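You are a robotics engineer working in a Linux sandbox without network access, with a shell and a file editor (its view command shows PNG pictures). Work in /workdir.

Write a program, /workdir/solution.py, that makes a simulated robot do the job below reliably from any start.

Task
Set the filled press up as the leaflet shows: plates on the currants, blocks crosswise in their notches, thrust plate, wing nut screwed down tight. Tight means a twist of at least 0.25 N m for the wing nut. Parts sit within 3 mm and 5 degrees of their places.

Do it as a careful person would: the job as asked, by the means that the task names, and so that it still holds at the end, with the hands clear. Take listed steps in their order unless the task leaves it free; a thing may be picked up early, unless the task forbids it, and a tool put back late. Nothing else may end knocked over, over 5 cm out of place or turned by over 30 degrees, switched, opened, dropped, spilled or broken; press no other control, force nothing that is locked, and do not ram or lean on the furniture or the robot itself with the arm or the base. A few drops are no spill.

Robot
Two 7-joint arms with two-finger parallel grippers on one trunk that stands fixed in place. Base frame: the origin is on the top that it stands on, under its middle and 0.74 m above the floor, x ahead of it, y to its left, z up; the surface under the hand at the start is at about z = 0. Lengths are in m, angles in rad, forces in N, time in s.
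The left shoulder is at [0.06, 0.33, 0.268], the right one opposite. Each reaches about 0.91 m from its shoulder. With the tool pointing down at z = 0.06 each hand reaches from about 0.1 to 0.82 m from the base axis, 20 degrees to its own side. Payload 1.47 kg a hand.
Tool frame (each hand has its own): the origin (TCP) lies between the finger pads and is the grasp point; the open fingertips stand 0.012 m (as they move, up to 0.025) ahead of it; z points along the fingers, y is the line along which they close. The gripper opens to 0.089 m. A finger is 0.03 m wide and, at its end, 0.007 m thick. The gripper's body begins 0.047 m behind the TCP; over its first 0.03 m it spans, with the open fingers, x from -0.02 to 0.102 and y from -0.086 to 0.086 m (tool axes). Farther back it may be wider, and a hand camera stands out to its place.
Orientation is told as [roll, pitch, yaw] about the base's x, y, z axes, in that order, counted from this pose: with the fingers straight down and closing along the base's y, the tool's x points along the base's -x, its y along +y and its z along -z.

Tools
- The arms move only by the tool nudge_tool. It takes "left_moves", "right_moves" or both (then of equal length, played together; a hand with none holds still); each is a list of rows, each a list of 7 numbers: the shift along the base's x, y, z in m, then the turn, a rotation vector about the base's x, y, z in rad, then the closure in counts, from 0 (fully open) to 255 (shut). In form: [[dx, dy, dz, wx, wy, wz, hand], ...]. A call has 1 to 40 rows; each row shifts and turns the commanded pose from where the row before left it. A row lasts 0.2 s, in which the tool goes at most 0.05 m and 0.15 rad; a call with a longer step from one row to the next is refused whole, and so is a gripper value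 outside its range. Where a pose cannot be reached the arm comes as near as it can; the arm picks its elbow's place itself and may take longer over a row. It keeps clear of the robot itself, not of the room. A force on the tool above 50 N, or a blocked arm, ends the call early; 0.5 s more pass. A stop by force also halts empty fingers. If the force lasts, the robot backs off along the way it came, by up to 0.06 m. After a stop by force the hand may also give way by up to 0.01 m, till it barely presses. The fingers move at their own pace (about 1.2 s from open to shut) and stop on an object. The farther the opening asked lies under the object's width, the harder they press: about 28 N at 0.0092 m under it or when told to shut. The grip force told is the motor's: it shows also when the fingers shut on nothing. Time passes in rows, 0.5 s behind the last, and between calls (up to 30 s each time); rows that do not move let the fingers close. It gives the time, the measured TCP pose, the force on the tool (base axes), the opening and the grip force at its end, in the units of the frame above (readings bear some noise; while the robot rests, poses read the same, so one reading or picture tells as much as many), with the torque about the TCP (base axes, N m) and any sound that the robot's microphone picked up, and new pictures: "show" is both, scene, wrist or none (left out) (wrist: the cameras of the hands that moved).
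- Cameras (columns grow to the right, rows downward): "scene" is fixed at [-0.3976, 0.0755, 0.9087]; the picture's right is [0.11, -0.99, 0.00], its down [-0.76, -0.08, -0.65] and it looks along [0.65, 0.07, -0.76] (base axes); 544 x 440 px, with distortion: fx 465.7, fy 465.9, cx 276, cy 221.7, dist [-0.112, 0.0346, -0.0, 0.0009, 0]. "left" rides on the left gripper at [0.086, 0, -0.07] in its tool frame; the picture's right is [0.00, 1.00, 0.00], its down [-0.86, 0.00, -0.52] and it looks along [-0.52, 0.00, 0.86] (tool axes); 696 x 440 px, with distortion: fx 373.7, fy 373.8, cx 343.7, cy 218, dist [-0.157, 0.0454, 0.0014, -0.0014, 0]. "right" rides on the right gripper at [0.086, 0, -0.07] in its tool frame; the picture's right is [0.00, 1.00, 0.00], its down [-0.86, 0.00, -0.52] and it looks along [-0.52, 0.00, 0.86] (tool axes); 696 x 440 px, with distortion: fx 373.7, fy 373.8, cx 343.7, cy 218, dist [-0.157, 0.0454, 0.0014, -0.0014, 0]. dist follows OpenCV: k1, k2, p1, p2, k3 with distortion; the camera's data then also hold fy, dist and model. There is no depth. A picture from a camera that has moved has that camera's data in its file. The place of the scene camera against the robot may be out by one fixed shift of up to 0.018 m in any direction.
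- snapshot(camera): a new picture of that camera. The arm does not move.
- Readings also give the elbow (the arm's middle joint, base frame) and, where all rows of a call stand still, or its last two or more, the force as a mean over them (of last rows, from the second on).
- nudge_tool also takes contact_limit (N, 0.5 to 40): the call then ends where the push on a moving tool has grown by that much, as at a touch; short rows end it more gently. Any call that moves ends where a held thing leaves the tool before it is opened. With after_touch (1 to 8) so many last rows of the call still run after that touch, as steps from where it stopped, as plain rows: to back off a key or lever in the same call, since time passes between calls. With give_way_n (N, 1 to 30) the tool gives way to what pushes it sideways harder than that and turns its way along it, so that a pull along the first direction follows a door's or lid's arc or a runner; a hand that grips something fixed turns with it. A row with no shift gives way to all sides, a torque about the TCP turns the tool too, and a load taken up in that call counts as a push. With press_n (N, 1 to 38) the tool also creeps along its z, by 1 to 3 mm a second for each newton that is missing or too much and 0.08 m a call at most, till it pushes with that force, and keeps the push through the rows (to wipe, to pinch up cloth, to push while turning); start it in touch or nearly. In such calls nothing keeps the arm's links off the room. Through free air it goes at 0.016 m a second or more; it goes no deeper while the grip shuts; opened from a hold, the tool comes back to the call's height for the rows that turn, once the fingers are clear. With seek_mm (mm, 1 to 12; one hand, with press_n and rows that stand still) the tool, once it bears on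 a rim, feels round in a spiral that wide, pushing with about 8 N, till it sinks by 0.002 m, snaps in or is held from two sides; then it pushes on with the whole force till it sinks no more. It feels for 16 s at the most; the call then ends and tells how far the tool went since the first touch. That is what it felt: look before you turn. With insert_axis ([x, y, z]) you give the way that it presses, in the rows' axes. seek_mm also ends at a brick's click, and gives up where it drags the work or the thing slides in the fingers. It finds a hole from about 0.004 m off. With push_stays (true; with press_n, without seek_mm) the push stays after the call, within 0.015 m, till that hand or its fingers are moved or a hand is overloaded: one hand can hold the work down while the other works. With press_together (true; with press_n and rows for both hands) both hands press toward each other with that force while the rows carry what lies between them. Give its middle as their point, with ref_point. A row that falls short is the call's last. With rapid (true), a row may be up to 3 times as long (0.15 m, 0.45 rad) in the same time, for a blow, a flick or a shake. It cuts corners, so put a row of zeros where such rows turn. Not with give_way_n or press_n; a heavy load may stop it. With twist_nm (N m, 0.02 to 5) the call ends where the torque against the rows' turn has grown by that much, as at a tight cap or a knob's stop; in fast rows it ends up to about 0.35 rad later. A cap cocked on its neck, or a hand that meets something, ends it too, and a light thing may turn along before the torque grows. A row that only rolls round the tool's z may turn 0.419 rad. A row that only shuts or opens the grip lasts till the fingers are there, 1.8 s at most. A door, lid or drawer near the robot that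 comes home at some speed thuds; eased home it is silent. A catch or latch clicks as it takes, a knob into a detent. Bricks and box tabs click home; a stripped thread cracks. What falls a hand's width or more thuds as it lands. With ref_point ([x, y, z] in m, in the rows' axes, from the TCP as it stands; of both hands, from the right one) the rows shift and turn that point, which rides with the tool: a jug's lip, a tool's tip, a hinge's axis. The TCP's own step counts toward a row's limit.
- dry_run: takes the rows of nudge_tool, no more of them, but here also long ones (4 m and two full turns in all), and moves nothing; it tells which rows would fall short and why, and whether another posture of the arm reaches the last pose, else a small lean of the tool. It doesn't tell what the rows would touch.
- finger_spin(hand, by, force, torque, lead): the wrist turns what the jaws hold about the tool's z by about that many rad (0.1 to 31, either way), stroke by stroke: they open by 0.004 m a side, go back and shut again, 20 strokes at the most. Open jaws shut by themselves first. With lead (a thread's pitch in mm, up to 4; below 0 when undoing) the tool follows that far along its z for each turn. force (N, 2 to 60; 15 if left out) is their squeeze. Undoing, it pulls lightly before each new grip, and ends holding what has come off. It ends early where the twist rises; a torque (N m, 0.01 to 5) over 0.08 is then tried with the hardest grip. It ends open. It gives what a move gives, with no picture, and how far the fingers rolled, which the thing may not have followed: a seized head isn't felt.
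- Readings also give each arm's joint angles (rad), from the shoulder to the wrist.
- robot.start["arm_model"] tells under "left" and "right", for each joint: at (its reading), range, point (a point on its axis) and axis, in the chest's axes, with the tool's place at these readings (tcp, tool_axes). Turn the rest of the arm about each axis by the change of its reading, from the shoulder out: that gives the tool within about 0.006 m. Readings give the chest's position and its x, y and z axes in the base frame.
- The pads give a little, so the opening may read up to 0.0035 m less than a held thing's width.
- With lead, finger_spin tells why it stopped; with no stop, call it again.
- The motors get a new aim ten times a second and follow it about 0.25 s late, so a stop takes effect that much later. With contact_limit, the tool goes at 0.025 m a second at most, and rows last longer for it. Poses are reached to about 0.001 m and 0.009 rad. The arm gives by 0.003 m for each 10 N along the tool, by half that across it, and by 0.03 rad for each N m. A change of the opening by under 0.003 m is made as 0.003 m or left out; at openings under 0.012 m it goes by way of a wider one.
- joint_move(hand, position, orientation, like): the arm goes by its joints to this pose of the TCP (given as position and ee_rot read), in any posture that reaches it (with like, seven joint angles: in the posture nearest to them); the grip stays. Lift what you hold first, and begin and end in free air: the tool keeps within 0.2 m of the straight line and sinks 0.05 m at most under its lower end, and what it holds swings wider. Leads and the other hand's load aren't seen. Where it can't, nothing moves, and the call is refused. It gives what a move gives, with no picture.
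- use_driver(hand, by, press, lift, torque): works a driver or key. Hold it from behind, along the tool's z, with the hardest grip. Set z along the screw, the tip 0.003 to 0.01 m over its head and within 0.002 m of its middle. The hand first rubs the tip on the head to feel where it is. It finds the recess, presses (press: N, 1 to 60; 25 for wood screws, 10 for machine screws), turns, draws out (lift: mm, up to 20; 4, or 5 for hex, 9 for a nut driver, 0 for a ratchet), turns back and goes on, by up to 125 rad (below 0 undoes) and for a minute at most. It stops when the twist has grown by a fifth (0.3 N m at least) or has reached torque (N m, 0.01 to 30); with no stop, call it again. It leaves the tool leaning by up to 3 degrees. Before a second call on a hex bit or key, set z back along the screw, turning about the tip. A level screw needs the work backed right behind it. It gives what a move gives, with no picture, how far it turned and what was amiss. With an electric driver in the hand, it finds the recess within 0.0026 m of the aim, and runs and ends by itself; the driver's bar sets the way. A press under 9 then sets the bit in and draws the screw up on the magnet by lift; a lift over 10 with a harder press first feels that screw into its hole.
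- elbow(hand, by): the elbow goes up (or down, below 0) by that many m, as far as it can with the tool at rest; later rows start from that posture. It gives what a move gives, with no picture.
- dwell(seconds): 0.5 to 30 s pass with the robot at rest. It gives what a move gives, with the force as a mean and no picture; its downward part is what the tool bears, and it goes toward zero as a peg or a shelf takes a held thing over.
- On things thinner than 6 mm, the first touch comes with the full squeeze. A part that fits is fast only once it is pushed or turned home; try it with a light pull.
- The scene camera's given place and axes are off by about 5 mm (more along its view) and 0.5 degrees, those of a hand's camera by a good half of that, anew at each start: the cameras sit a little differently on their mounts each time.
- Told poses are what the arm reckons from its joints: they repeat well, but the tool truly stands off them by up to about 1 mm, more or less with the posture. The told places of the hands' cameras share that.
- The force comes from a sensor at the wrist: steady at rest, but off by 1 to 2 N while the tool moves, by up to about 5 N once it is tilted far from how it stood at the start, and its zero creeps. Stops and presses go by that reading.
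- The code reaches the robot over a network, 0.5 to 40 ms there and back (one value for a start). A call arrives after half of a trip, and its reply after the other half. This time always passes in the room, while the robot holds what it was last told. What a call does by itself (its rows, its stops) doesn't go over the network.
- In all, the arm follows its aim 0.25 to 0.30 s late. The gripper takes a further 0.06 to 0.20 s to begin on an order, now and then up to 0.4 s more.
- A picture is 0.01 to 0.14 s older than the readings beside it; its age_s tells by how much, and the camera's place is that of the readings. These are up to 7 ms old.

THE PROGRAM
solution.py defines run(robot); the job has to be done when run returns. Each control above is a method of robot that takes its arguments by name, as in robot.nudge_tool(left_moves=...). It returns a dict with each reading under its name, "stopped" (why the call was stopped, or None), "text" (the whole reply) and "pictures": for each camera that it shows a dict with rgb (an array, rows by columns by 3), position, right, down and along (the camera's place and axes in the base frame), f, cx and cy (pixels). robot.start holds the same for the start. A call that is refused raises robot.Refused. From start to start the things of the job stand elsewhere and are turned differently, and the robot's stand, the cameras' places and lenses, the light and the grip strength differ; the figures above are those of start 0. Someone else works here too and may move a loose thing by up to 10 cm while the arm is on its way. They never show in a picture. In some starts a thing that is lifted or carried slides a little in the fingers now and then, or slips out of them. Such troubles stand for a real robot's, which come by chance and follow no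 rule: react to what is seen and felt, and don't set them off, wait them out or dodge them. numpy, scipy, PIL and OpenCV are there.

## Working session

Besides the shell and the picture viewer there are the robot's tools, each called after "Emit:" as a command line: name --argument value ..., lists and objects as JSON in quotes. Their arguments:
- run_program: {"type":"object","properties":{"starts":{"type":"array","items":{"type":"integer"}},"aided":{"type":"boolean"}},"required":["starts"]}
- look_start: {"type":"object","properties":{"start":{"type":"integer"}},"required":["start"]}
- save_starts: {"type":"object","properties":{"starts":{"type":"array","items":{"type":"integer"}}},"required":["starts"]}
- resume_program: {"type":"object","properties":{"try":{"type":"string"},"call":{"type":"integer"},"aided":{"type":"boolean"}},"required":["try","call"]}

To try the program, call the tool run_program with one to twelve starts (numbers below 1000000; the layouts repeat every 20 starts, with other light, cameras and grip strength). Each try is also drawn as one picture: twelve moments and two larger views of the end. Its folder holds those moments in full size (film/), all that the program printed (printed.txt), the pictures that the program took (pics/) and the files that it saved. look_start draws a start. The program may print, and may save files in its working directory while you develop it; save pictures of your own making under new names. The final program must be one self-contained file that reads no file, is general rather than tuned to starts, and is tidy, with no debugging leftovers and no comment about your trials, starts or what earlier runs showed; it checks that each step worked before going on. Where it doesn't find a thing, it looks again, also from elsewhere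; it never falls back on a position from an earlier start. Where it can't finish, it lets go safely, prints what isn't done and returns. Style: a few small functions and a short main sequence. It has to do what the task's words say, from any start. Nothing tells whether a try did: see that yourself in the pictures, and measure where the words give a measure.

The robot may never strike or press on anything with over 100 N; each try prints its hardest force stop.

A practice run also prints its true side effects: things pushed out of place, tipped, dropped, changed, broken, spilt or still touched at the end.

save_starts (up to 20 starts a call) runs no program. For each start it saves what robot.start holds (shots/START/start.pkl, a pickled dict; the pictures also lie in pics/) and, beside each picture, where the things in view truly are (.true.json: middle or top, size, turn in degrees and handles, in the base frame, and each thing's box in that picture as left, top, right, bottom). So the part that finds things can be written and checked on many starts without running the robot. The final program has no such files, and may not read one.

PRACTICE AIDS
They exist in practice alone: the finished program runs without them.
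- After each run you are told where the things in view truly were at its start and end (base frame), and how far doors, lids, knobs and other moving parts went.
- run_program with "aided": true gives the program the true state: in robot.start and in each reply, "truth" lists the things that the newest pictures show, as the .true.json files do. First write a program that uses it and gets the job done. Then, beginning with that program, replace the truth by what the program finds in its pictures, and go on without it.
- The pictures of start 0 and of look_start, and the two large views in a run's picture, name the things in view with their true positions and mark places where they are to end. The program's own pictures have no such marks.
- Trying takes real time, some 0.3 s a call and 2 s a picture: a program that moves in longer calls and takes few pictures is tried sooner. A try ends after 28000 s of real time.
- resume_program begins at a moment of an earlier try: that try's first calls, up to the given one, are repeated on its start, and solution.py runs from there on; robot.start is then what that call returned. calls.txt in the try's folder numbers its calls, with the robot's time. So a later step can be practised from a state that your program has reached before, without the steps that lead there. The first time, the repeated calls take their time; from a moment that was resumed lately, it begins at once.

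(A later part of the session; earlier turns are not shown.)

View /tmp/a.png

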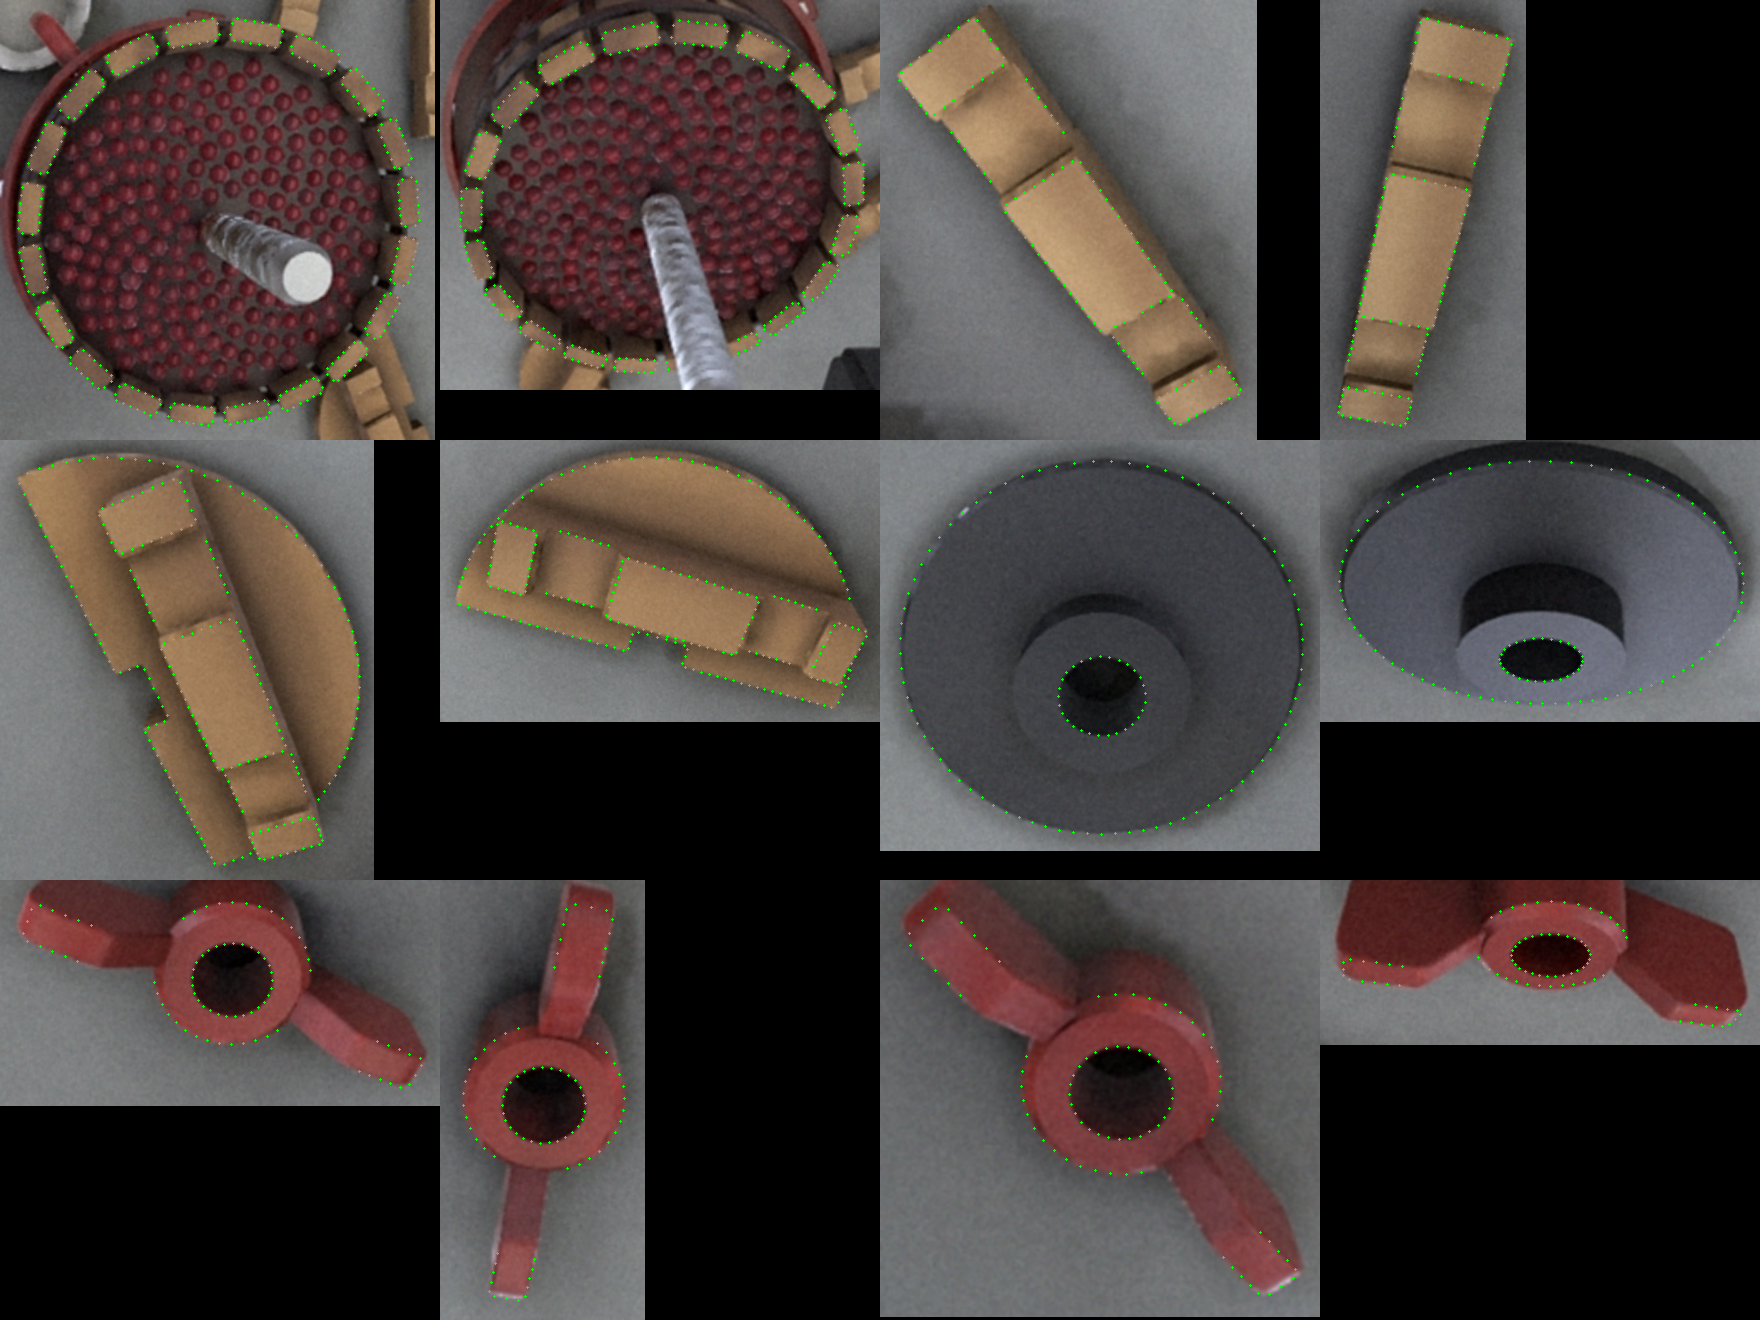

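```bash
cd /workdir && ls -la . dev src runs shots | head -100 && cat src/a_geometry.py src/c_vision.py
```

```text
.:
total 40
drwxr-xr-x  8 agent agent 4096 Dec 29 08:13 .
drwxr-xr-x 22 root  root  4096 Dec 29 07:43 ..
drwxr-xr-x  2 agent agent 4096 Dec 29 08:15 dev
drwxr-xr-x  2 agent agent 4096 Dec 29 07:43 pics
drwxr-xr-x  9 agent agent 4096 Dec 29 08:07 runs
drwxr-xr-x 22 agent agent 4096 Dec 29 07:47 shots
-rw-r--r--  1 agent agent 5951 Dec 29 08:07 solution.py
drwxr-xr-x  2 agent agent 4096 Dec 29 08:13 src
drwxr-xr-x  3 agent agent 4096 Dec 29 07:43 start0

dev:
total 32
drwxr-xr-x 2 agent agent 4096 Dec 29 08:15 .
drwxr-xr-x 8 agent agent 4096 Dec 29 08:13 ..
-rw-r--r-- 1 agent agent 2823 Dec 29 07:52 base.py
-rw-r--r-- 1 agent agent 4305 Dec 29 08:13 dims.py
-rw-r--r-- 1 agent agent 2298 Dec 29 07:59 geo.py
-rw-r--r-- 1 agent agent 1041 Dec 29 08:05 kin0.py
-rw-r--r-- 1 agent agent  833 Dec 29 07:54 mont.py

runs:
total 36
drwxr-xr-x 9 agent agent 4096 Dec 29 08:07 .
drwxr-xr-x 8 agent agent 4096 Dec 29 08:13 ..
drwxr-xr-x 3 agent agent 4096 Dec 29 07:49 002_start11
drwxr-xr-x 4 agent agent 4096 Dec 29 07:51 003_start11
drwxr-xr-x 4 agent agent 4096 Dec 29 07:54 004_start11
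drwxr-xr-x 4 agent agent 4096 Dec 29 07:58 005_start11
drwxr-xr-x 4 agent agent 4096 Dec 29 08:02 006_start11
drwxr-xr-x 4 agent agent 4096 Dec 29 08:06 007_start11
drwxr-xr-x 4 agent agent 4096 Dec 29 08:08 008_start11

shots:
total 88
drwxr-xr-x 22 agent agent 4096 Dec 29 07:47 .
drwxr-xr-x  8 agent agent 4096 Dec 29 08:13 ..
drwxr-xr-x  3 agent agent 4096 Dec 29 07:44 0
drwxr-xr-x  3 agent agent 4096 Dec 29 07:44 1
drwxr-xr-x  3 agent agent 4096 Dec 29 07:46 10
drwxr-xr-x  3 agent agent 4096 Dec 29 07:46 11
drwxr-xr-x  3 agent agent 4096 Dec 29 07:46 12
drwxr-xr-x  3 agent agent 4096 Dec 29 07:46 13
drwxr-xr-x  3 agent agent 4096 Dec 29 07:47 14
drwxr-xr-x  3 agent agent 4096 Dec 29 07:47 15
drwxr-xr-x  3 agent agent 4096 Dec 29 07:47 16
drwxr-xr-x  3 agent agent 4096 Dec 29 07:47 17
drwxr-xr-x  3 agent agent 4096 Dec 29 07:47 18
drwxr-xr-x  3 agent agent 4096 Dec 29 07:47 19
drwxr-xr-x  3 agent agent 4096 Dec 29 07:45 2
drwxr-xr-x  3 agent agent 4096 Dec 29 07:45 3
drwxr-xr-x  3 agent agent 4096 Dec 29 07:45 4
drwxr-xr-x  3 agent agent 4096 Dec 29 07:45 5
drwxr-xr-x  3 agent agent 4096 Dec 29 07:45 6
drwxr-xr-x  3 agent agent 4096 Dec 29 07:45 7
drwxr-xr-x  3 agent agent 4096 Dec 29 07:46 8
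drwxr-xr-x  3 agent agent 4096 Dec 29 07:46 9

src:
total 20
drwxr-xr-x 2 agent agent 4096 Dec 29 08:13 .
drwxr-xr-x 8 agent agent 4096 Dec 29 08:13 ..
-rw-r--r-- 1 agent agent 3461 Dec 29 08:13 a_geometry.py
-rw-r--r-- 1 agent agent 4909 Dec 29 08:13 c_vision.py
"""Sets up a filled basket press: two plates, three crosswise layers of blocks, thrust plate, wing nut.

Poses are 4 x 4 matrices in the base frame. A part's frame lies in the middle of its underside (a plate's
under its batten), x along its length. The press's frame has x along the split between the plates.
"""
import itertools

import cv2
import numpy as np
from scipy.spatial import ConvexHull
from scipy.spatial.transform import Rotation


class Trouble(Exception):
    """A step did not work."""


# ---------------------------------------------------------------- geometry

def pose(x=0.0, y=0.0, z=0.0, yaw=0.0, pitch=0.0, roll=0.0):
    matrix = np.eye(4)
    matrix[:3, :3] = Rotation.from_euler('xyz', [roll, pitch, yaw]).as_matrix()
    matrix[:3, 3] = x, y, z
    return matrix


def numbers(matrix):
    """The inverse of pose(): x, y, z, yaw, pitch, roll."""
    return np.r_[matrix[:3, 3], Rotation.from_matrix(matrix[:3, :3]).as_euler('xyz')[::-1]]


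def carry(matrix, points):
    return np.asarray(points) @ matrix[:3, :3].T + matrix[:3, 3]


def step_between(a, b):
    """The shift and the rotation vector, in base axes, that lead from pose a to pose b."""
    return np.r_[b[:3, 3] - a[:3, 3], Rotation.from_matrix(b[:3, :3] @ a[:3, :3].T).as_rotvec()]


inv, norm = np.linalg.inv, np.linalg.norm
HALF_TURN = pose(yaw=np.pi)
DOWN = np.diag([-1.0, 1.0, -1.0, 1.0])      # the tool with its fingers straight down, at yaw 0


def rectangle(x0, x1, y0, y1, z):
    return np.array([[x0, y0, z], [x1, y0, z], [x1, y1, z], [x0, y1, z]])


def arc(radius, z, start=0.0, end=2 * np.pi, count=33):
    angles = np.linspace(start, end, count)
    return np.c_[radius * np.cos(angles), radius * np.sin(angles), np.full(count, z)]


def solid(*corners):
    """A convex body, as the rows (nx, ny, nz, d) of its faces."""
    return np.unique(ConvexHull(np.vstack(corners)).equations.round(6), axis=0)


def box(x0, x1, y0, y1, z0, z1):
    return solid(rectangle(x0, x1, y0, y1, z0), rectangle(x0, x1, y0, y1, z1))


def cylinder(radius, z0, z1):
    return solid(arc(radius, z0, count=21), arc(radius, z1, count=21))


def placed(matrix, solids):
    back = inv(matrix)
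    return [faces @ back for faces in solids]


def distance(points, solids):
    """How far each point lies outside the solids, at least."""
    return np.min([(points @ faces[:, :3].T + faces[:, 3]).max(-1) for faces in solids], axis=0)


def hidden(eye, points, solids):
    """Which points lie behind one of the solids, seen from the eye."""
    result = np.zeros(len(points), bool)
    for faces in solids:
        height, rate = faces[:, :3] @ eye + faces[:, 3], (points - eye) @ faces[:, :3].T
        crossing = -height / np.where(abs(rate) < 1e-9, 1e-9, rate)
        enter, leave = np.where(rate <= -1e-9, crossing, 0).max(1), np.where(rate <= -1e-9, 1, crossing).min(1)
        result |= (enter < leave) & (enter < 0.995)
    return result


def edges(path, spacing=0.002, closed=False):
    """Points along a path, each with a second one just ahead. The brighter side is on the path's left."""
    path = np.vstack([path, path[:1]]) if closed else np.asarray(path, float)
    pairs = []
    for a, b in zip(path[:-1], path[1:]):
        count = max(1, int(norm(b - a) / spacing))
        points = a + np.outer((np.arange(count) + 0.5) / count, b - a)
        pairs.append(np.stack([points, points + (b - a) / norm(b - a) * 1e-4], axis=1))
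    return np.vstack(pairs)


# ---------------------------------------------------------------- seeing

class View:
    """One picture, with its colour channels and its camera's place."""

    def __init__(self, picture, mount=np.eye(4), blind=()):
        self.picture, self.blind = picture, list(blind)
        self.told = np.eye(4)
        axes = np.c_[picture['right'], picture['down'], picture['along']]
        self.told[:3, :3], self.told[:3, 3] = Rotation.from_matrix(axes).as_matrix(), picture['position']
        self.camera = self.told @ mount

    def channel(self, name):
        r, g, b = cv2.split(cv2.GaussianBlur(self.picture['rgb'].astype(np.float32), (0, 0), 0.8) + 4)
        total = r + g + b
        grey = (abs(r - b) < 0.06 * total) & (abs(r - g) < 0.05 * total) & (total > 170)
        level = np.median(total[grey]) if grey.any() else 380.0
        if name == 'wood':
            return np.clip(((r - b) / total - 0.07) / 0.05, 0, 1) * (g - b > 0.25 * (r - b))
        if name == 'red':
            return np.clip(((r - g) / total - 0.14) / 0.06, 0, 1)
        if name == 'dark':
            return np.clip(np.log(level / total), 0, 0.7) / 0.7 * (r - b < 0.06 * total)
        if name == 'paper':
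            return np.clip(np.log(total / level), -0.1, 0.3) / 0.3
        return {'wood edge': 0.3 * r + 0.7 * g - 0.7 * b, 'red edge': r - 0.8 * g, 'dark edge': -g}[name] * 3 / level

    def project(self, points, camera=None):
        """Pixels of points in the base frame; far outside the picture for what it cannot show."""
        local = carry(inv(self.camera if camera is None else camera), points)
        depth = np.maximum(local[..., 2], 1e-3)
        x, y = np.clip(local[..., 0] / depth, -3, 3), np.clip(local[..., 1] / depth, -3, 3)
        picture, r2 = self.picture, x * x + y * y
        k1, k2, p1, p2 = picture['dist'][:4]
        gain = 1 + k1 * r2 + k2 * r2 * r2
        u = x * gain + 2 * p1 * x * y + p2 * (r2 + 2 * x * x)
        v = y * gain + 2 * p2 * x * y + p1 * (r2 + 2 * y * y)
        pixels = np.stack([picture['f'] * u + picture['cx'], picture['fy'] * v + picture['cy']], axis=-1)
        return np.where((local[..., 2:] > 0.02) & (r2[..., None] < 2.2), pixels, -1e3)

    def shows(self, points, solids=()):
        pixels = self.project(points)
        inside = ((pixels > 4) & (pixels < np.array(self.picture['rgb'].shape[1::-1]) - 5)).all(-1)
        inside[inside] = ~hidden(self.camera[:3, 3], points[inside], self.blind + list(solids))
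        return inside


def lookup(image, pixels):
    return cv2.remap(image.astype(np.float32), pixels.astype(np.float32), None, cv2.INTER_CUBIC,
                     borderMode=cv2.BORDER_REPLICATE)


def nearest_edges(image, pairs, reach):
    """For projected edge points: the outward normal, the way along it to the best edge, and its strength."""
    ahead = pairs[:, 1] - pairs[:, 0]
    normal = np.c_[-ahead[:, 1], ahead[:, 0]] / (norm(ahead, axis=1, keepdims=True) + 1e-12)
    ways = np.arange(-reach - 1, reach + 1.01, 0.5)
    profile = lookup(image, pairs[:, :1] + ways[:, None] * normal[:, None])
    fall, ways = profile[:, :-2] - profile[:, 2:], ways[1:-1]
    before, peak, after = fall[:, :-2], fall[:, 1:-1], fall[:, 2:]
    peak = np.where((peak >= before) & (peak > after), np.maximum(peak, 0), 0)
    best = np.arange(len(peak)), (np.sqrt(peak) * (1.3 - (ways[1:-1] / reach) ** 2)).argmax(1)
    bend = np.maximum(2 * peak[best] - before[best] - after[best], 1e-6)
    way = ways[1:-1][best[1]] + np.clip(0.25 * (after[best] - before[best]) / bend, -0.25, 0.25)
    return normal, way, peak[best]


def align(projected, images, spread, reaches):
    """The parameters at which projected(parameters) lies on the images' edges, and the share that does.

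    spread tells how far from zero each parameter is likely to be; reaches are the search widths in pixels.
    """
    values, spread = np.zeros(len(spread)), np.asarray(spread, float)
    for reach in reaches:
        pairs = projected(values)
        found = [nearest_edges(image, part, reach) for image, part in zip(images, pairs)]
        normal, way, strength = (np.concatenate(column) for column in zip(*found))
        here = np.vstack(pairs)[:, 0]
        slopes = np.transpose([((np.vstack(projected(values + nudge))[:, 0] - here) * normal).sum(1) / 1e-5
                               for nudge in 1e-5 * np.eye(len(values))]) * spread
        change = np.zeros(len(values))
        for softness in np.array([0.6, 0.4, 0.25, 0.25]) * reach:
            weight = np.clip(strength / 0.03, 0, 1) ** 2 / (1 + ((way - slopes @ change) / softness) ** 2) ** 2
            change = np.linalg.solve((slopes.T * weight) @ slopes + np.eye(len(values)),
                                     (slopes.T * weight) @ way - values / spread)
        values = values + change * spread
    return values, np.mean((abs(way - slopes @ change) < 0.9) & (strength > 0.012))
```

```bash
cd /workdir && cat dev/base.py dev/kin0.py dev/mont.py dev/geo.py && cat dev/dims.py | head -150
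```

```text
import numpy as np, cv2, pickle
from scipy.spatial.transform import Rotation as Rot
R0=np.diag([-1.,1,-1])
def Rof(e): return Rot.from_euler('xyz',e).as_matrix()@R0
def eof(R): return Rot.from_matrix(R@R0).as_euler('xyz')
CAMP=np.array([0.086,0,-0.07]); 
a=np.arctan2(0.517,0.856)
CAMR=np.array([[0,1,0],[-np.cos(a),0,-np.sin(a)],[-np.sin(a),0,np.cos(a)]]).T
class X:
    def __init__(s,robot):
        s.r=robot; s.last=robot.start; s.g={'left':0,'right':0}; s.n=0
    def pose(s,h): return np.array(s.last[h+'_position']),Rof(s.last[h+'_ee_rot'])
    def go(s,h,p,R=None,g=None,step=0.04,**kw):
        p0,Ra=s.pose(h)
        if R is None: R=Ra
        if g is not None: s.g[h]=g
        d=np.array(p)-p0; w=Rot.from_matrix(R@Ra.T).as_rotvec()
        n=int(max(1,np.ceil(np.linalg.norm(d)/step),np.ceil(np.linalg.norm(w)/0.14)))
        rows=[[*(d/n),*(w/n),s.g[h]]]*n
        for i in range(0,n,40):
            s.last=s.r.nudge_tool(**{h+'_moves':[list(map(float,r)) for r in rows[i:i+40]]},**kw)
        print('go',h,np.round(p,4),'->',s.last[h+'_position'],s.last[h+'_ee_rot'],s.last[h+'_wrist_force'],s.last['stopped'])
        return s.last
    def snap(s,c,name):
        o=s.r.snapshot(camera=c)
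        pickle.dump(o,open(name+'.pkl','wb'))
        return o
    def look(s,h,cam,target,name,up=(0,0,1)):
        al=np.array(target,float)-cam; al/=np.linalg.norm(al)
        ri=np.cross(al,up); ri/=np.linalg.norm(ri); dn=np.cross(al,ri)
        R=np.c_[ri,dn,al]@CAMR.T
        s.go(h,np.array(cam)-R@CAMP,R)
        return s.snap(h,name)
    def goy(s,h,p,yaw,pitch=0,**kw):
        """unwrapped yaw move"""
        if not hasattr(s,'yaw'): s.yaw={'left':0,'right':0}
        p0,Ra=s.pose(h); e=eof(Ra)
        y0=s.yaw[h]+((e[2]-s.yaw[h]+np.pi)%(2*np.pi)-np.pi)
        n=int(max(1,np.ceil(np.linalg.norm(np.array(p)-p0)/0.04),np.ceil(np.hypot(yaw-y0,pitch-e[1])/0.135)))
        rows=[];pp=p0;RR=Ra
        for i in range(1,n+1):
            t=i/n; q=p0+(np.array(p)-p0)*t; R=Rof([e[0]*(1-t),e[1]+(pitch-e[1])*t,y0+(yaw-y0)*t])
            rows.append([*(q-pp),*Rot.from_matrix(R@RR.T).as_rotvec(),s.g[h]]); pp=q;RR=R
        for i in range(0,n,40):
            s.last=s.r.nudge_tool(**{h+'_moves':[list(map(float,r)) for r in rows[i:i+40]]},**kw)
        s.yaw[h]=yaw
        L=s.last
        print('goy',h,np.round(p,4),round(yaw,3),'->',L[h+'_position'],L[h+'_ee_rot'],L[h+'_joint angles'],L[h+'_elbow'],L['stopped'],[l for l in L['text'].split('\n') if 'reach' in l])
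        return s.last
    def view(s,h,t,dist,yaw,pitch,name):
        R=Rof([0,pitch,yaw]); al=R@CAMR@np.array([0,-0.12,1]); al/=np.linalg.norm(al)
        s.goy(h,np.array(t)-al*dist-R@CAMP,yaw,pitch)
        o=s.snap(h,name); o['state']={k:v for k,v in s.last.items() if k!='pictures'}
        pickle.dump(o,open(name+'.pkl','wb'))
class Kin:
    def __init__(s,start,h):
        m=start['arm_model'][h]; s.at=np.array(m['at']); s.lim=np.array(m['range'])
        ch=np.array(start['chest position']); s.P=np.array(m['point'])+ch; s.A=np.array(m['axis']); s.A/=np.linalg.norm(s.A,axis=1)[:,None]
        s.tcp=np.array(m['tcp'])+ch; s.R=np.array(m['tool_axes']).T
    def fk(s,q):
        Rs=Rot.from_rotvec(s.A*(q-s.at)[:,None]).as_matrix()
        R=np.eye(3);t=np.zeros(3);P=[];A=[]
        for i in range(7):
            P.append(R@s.P[i]+t);A.append(R@s.A[i])
            t=R@(s.P[i]-Rs[i]@s.P[i])+t;R=R@Rs[i]
        return R@s.tcp+t,R@s.R,np.array(P),np.array(A)
    def ik(s,p,R,q):
        q=np.array(q,float)
        for _ in range(80):
            t,Q,P,A=s.fk(q); e=np.r_[p-t,0.3*Rot.from_matrix(R@Q.T).as_rotvec()]
            if np.linalg.norm(e)<1e-4: return q
            J=np.r_[np.cross(A,t-P).T,0.3*A.T]
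            d=J.T@np.linalg.solve(J@J.T+1e-4*np.eye(6),e); q=np.clip(q+d*min(1,0.3/abs(d).max()),s.lim[:,0]+0.03,s.lim[:,1]-0.03)
        return None
import sys,pickle,cv2,numpy as np
def mont(ims,cols,scale=1.0,out='/tmp/a.png'):
    ims=list(ims)
    h=max(i.shape[0] for i in ims); w=max(i.shape[1] for i in ims)
    ims=[cv2.copyMakeBorder(i,0,h-i.shape[0],0,w-i.shape[1],cv2.BORDER_CONSTANT) for i in ims]
    while len(ims)%cols: ims.append(np.zeros_like(ims[0]))
    im=np.vstack([np.hstack(ims[i:i+cols]) for i in range(0,len(ims),cols)])
    if scale!=1: im=cv2.resize(im,None,fx=scale,fy=scale,interpolation=cv2.INTER_CUBIC if scale>1 else cv2.INTER_AREA)
    cv2.imwrite(out,im)
def pic(f):
    o=pickle.load(open(f,'rb'))
    return list(o['pictures'].values())[0] if 'pictures' in o else o
if __name__=='__main__':
    cols=int(sys.argv[1]); sc=float(sys.argv[2])
    mont([cv2.imread(f) if f.endswith('png') else pic(f)['rgb'][:,:,::-1] for f in sys.argv[3:]],cols,sc)
import sys,pickle,glob,cv2,numpy as np
sys.path.insert(0,'/workdir/dev')
from mont import mont,pic
from scipy.spatial.transform import Rotation as Rot
from scipy.optimize import least_squares
R0=np.diag([-1.,1,-1])
def Rof(e): return Rot.from_euler('xyz',e).as_matrix()@R0
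def camR(p):
    U,_,V=np.linalg.svd(np.c_[p['right'],p['down'],p['along']]); return U@V
def K(p): return np.array([[p['f'],0,p['cx']],[0,p['fy'],p['cy']],[0,0,1]])
def pose(p,c):
    R=camR(p); return p['position']+R@c[:3], R@Rot.from_rotvec(c[3:6]).as_matrix()
def proj(p,X,c=np.zeros(6)):
    t,R=pose(p,c); q=(np.asarray(X)-t)@R; x=q[...,0]/q[...,2]; y=q[...,1]/q[...,2]
    k1,k2,p1,p2,_=p['dist']; r=x*x+y*y; g=1+k1*r+k2*r*r
    s=1+(c[6] if len(c)>6 else 0)
    return np.stack([p['f']*s*(x*g+2*p1*x*y+p2*(r+2*x*x))+p['cx'],p['fy']*s*(y*g+p1*(r+2*y*y)+2*p2*x*y)+p['cy']],-1)
def rays(p,uv,c=np.zeros(6)):
    t,R=pose(p,c); k=K(p); s=1+(c[6] if len(c)>6 else 0); k[0,0]*=s;k[1,1]*=s
    n=cv2.undistortPointsIter(np.asarray(uv,float).reshape(-1,1,2),k,p['dist'],None,None,(3,30,1e-9)).reshape(-1,2)
    d=np.c_[n,np.ones(len(n))]@R.T
    return t,d/np.linalg.norm(d,axis=1)[:,None]
def tri(ps,uvs,c):
    A=0;b=0
    for p,uv in zip(ps,uvs):
        t,d=rays(p,[uv],c); M=np.eye(3)-np.outer(d[0],d[0]); A=A+M;b=b+M@t
    X=np.linalg.solve(A,b); return X,[np.round(proj(p,X,c)-uv,1) for p,uv in zip(ps,uvs)]
def onz(p,uv,z,c=np.zeros(6)):
    t,d=rays(p,uv,c); return t+d*((z-t[2])/d[:,2])[:,None]
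def rect(p,o,u,v,ur,vr,res,c=np.zeros(6),grid=0.01):
    us=np.arange(ur[0],ur[1],res); vs=np.arange(vr[1],vr[0],-res)
    X=np.array(o)+us[None,:,None]*np.array(u)+vs[:,None,None]*np.array(v)
    m=proj(p,X,c).astype(np.float32)
    im=cv2.remap(p['rgb'][:,:,::-1].copy(),m[...,0],m[...,1],cv2.INTER_CUBIC)
    im=np.clip(255*(im/255.)**0.75,0,255).astype(np.uint8)
    if grid:
        for a in np.arange(np.ceil(ur[0]/grid),ur[1]/grid):
            for b in np.arange(np.ceil(vr[0]/grid),vr[1]/grid):
                q=(int(round((a*grid-ur[0])/res)),int(round((vr[1]-b*grid)/res)))
                cv2.drawMarker(im,q,(0,255,0) if a*b else (255,0,0),cv2.MARKER_CROSS,7)
    return im
def uv(deg):
    a=np.radians(deg); return np.array([np.cos(a),np.sin(a),0]),np.array([-np.sin(a),np.cos(a),0])
Z=np.array([0,0,1.])
exec(open('src/a_geometry.py').read()); exec(open('src/c_vision.py').read())
from mont import *
np.set_printoptions(precision=2,suppress=True,linewidth=200)
Q='runs/004_start11/'; R='runs/005_start11/'
def fitdims(views,T0,model,d0,chan,solids,mount,freemount=False,ds=0.002,name=''):
    n=len(d0); d0=np.array(d0)
    for V in views: V.camera=V.told@pose(*mount)
    vis=[V.shows(carry(T0,model(d0)[:,0]),placed(T0,solids)) for V in views]
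    def pr(x):
        E=carry(T0@pose(*x[:4]),model(d0+x[4:4+n])); m=x[4+n:10+n]
        out=[]
        for i,(V,k) in enumerate(zip(views,vis)):
            e=x[11+n+3*i:14+n+3*i]
            p=V.project(E[k],pose(*e)@V.told@pose(*mount)@pose(*m)); c=np.array([343.7,218]); out.append(c+(p-c)*(1+x[10+n]))
        return out
    sp=[0.003,0.003,1e-7 if not freemount else 1e-7,0.03]+[ds]*n+([0.003]*3+[0.005]*3+[0.003] if freemount else [1e-7]*7)+[0.0002]*3*len(views)
    x,s=align(pr,[V.channel(chan) for V in views],sp,[6,4,3,2,2,2])
    print(name,'pose',x[:4]*1000,'dims',(d0+x[4:4+n])*1000,'mount',(np.array(list(mount)+[0])+x[4+n:11+n])*1000,'share %.2f'%s,'shifts',x[11+n:].std()*1000)
    ims=[]
    for V,p in zip(views,pr(x)):
        lo=np.maximum(p[:,0].min(0)-10,0).astype(int); hi=(p[:,0].max(0)+10).astype(int)
        im=V.picture['rgb'][lo[1]:hi[1],lo[0]:hi[0],::-1]; k=440/max(im.shape); im=cv2.resize(im,None,fx=k,fy=k,interpolation=cv2.INTER_CUBIC)
        for q in p[:,0]: cv2.circle(im,tuple(((q-lo+0.5)*k-0.5).round().astype(int)),1,(0,255,0),-1)
        ims.append(im)
    return x,ims
def grow(E0,f,d0):
    return f
def line(a,b,n):
    a=np.array(a,float);b=np.array(b,float); p=a+np.outer((np.arange(n)+.5)/n,b-a); return np.stack([p,p+(b-a)/norm(b-a)*1e-4],1)
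def poly(P,ns): return np.vstack([line(P[i],P[(i+1)%len(P)],n) for i,n in enumerate(ns) if n])
def ring(r,z,n=40,a0=0,a1=2*np.pi):
    P=arc(r,z,a0,a1,n); t=np.c_[-P[:,1],P[:,0],0*P[:,0]]/r*np.sign(a1-a0); return np.stack([P,P+t*1e-4],1)
def press(d):
    return np.vstack([carry(pose(yaw=k*np.pi/10),poly(rectangle(d[0],d[1],-d[2],d[2],0.132),[2,6,2,6])) for k in range(20)])
V=[View(pic(Q+f'press{i}.pkl')) for i in range(7)]
x,im1=fitdims(V,pose(0.3455,0.1486,0,np.radians(-135)),press,[0.072,0.08,0.0097],'wood edge',[cylinder(0.01,0,0.232)],np.array([0.3,0.2,3.5,-2,0.6,0.4])/1000,True,name='press')
M=np.array([0.3,0.2,3.5,-2,0.6,0.4])/1000+x[7:13]
def bar(d,top):
    L,w,a,b,dep=d[:5]
    return np.vstack([poly(rectangle(-L,-b,-w,w,top),[5,8,5,8]),poly(rectangle(-a,a,-w,w,top),[16,8,16,8]),poly(rectangle(b,L,-w,w,top),[5,8,5,8]),poly(rectangle(0.024,0.04,-w,w,top-dep),[7,0,7,0]),poly(rectangle(-0.04,-0.024,-w,w,top-dep),[7,0,7,0])])
def barsol(top): return [box(-.0548,.0548,-.0098,.0098,0,top-0.0055),box(-.02,.02,-.0098,.0098,0,top-0.0003),box(-.0548,-.044,-.0098,.0098,0,top-0.0003),box(.044,.0548,-.0098,.0098,0,top-0.0003)]
V=[View(pic(Q+f'block{i}.pkl')) for i in range(5)]
x,im2=fitdims(V,pose(0.17,0.157,0,np.radians(57)),lambda d:bar(d,d[5]),[0.055,0.01,0.02,0.044,0.005,0.024],'wood edge',barsol(0.024),M,name='block')
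def plate(d):
    r,yc,ys,nw,ny,h=d[6:12]; e=np.sqrt(r*r-(ys-yc)**2)
    return np.vstack([bar(d,d[5]),ring(r,h,60,0.06,np.pi-0.06)+[0,yc,0],poly([[-e,ys,h],[-nw,ys,h],[-nw,ny,h],[nw,ny,h],[nw,ys,h],[e,ys,h]],[20,3,6,3,20,0])])
V=[View(pic(Q+f'plate{i}.pkl')) for i in range(6)]+[View(pic(R+'sideplate0.pkl'))]
x,im3=fitdims(V,pose(0.328,0.341,0,np.radians(-99))@pose(0,-0.003),plate,[0.055,0.01,0.02,0.044,0.005,0.032,0.069,-0.032,-0.030,0.0097,-0.022,0.01],'wood edge',barsol(0.032),M,name='plate')
V=[View(pic(Q+f'thrust{i}.pkl')) for i in range(3)]+[View(pic(R+'sidethrust.pkl'))]
x,im4=fitdims(V,pose(0.554,0.479),lambda d:np.vstack([ring(d[0],d[1],80),ring(d[2],d[3],30)]),[0.044,0.004,0.009,0.018],'dark edge',[cylinder(0.0175,0,0.0175)],M,name='thrust')
V=[View(pic(Q+f'nut{i}.pkl')) for i in range(4)]+[View(pic(R+'sidenut.pkl'))]
x,im5=fitdims(V,pose(0.679,0.385,0,np.radians(-116)),lambda d:np.vstack([ring(d[0],d[1],30,2*np.pi,0),ring(d[2],d[3],14,0.5,2.64),ring(d[2],d[3],14,3.64,5.78)]+[carry(t,poly(rectangle(0.029,d[4],-d[5],d[5],d[6]),[5,3,5,0])) for t in (np.eye(4),HALF_TURN)]),[0.0083,0.026,0.016,0.024,0.042,0.004,0.036],'red edge',[],M,name='nut')
mont(im1[1:3]+im2[:2]+im3[1:3]+im4[2:4]+im5[:1]+im5[2:],4)
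```

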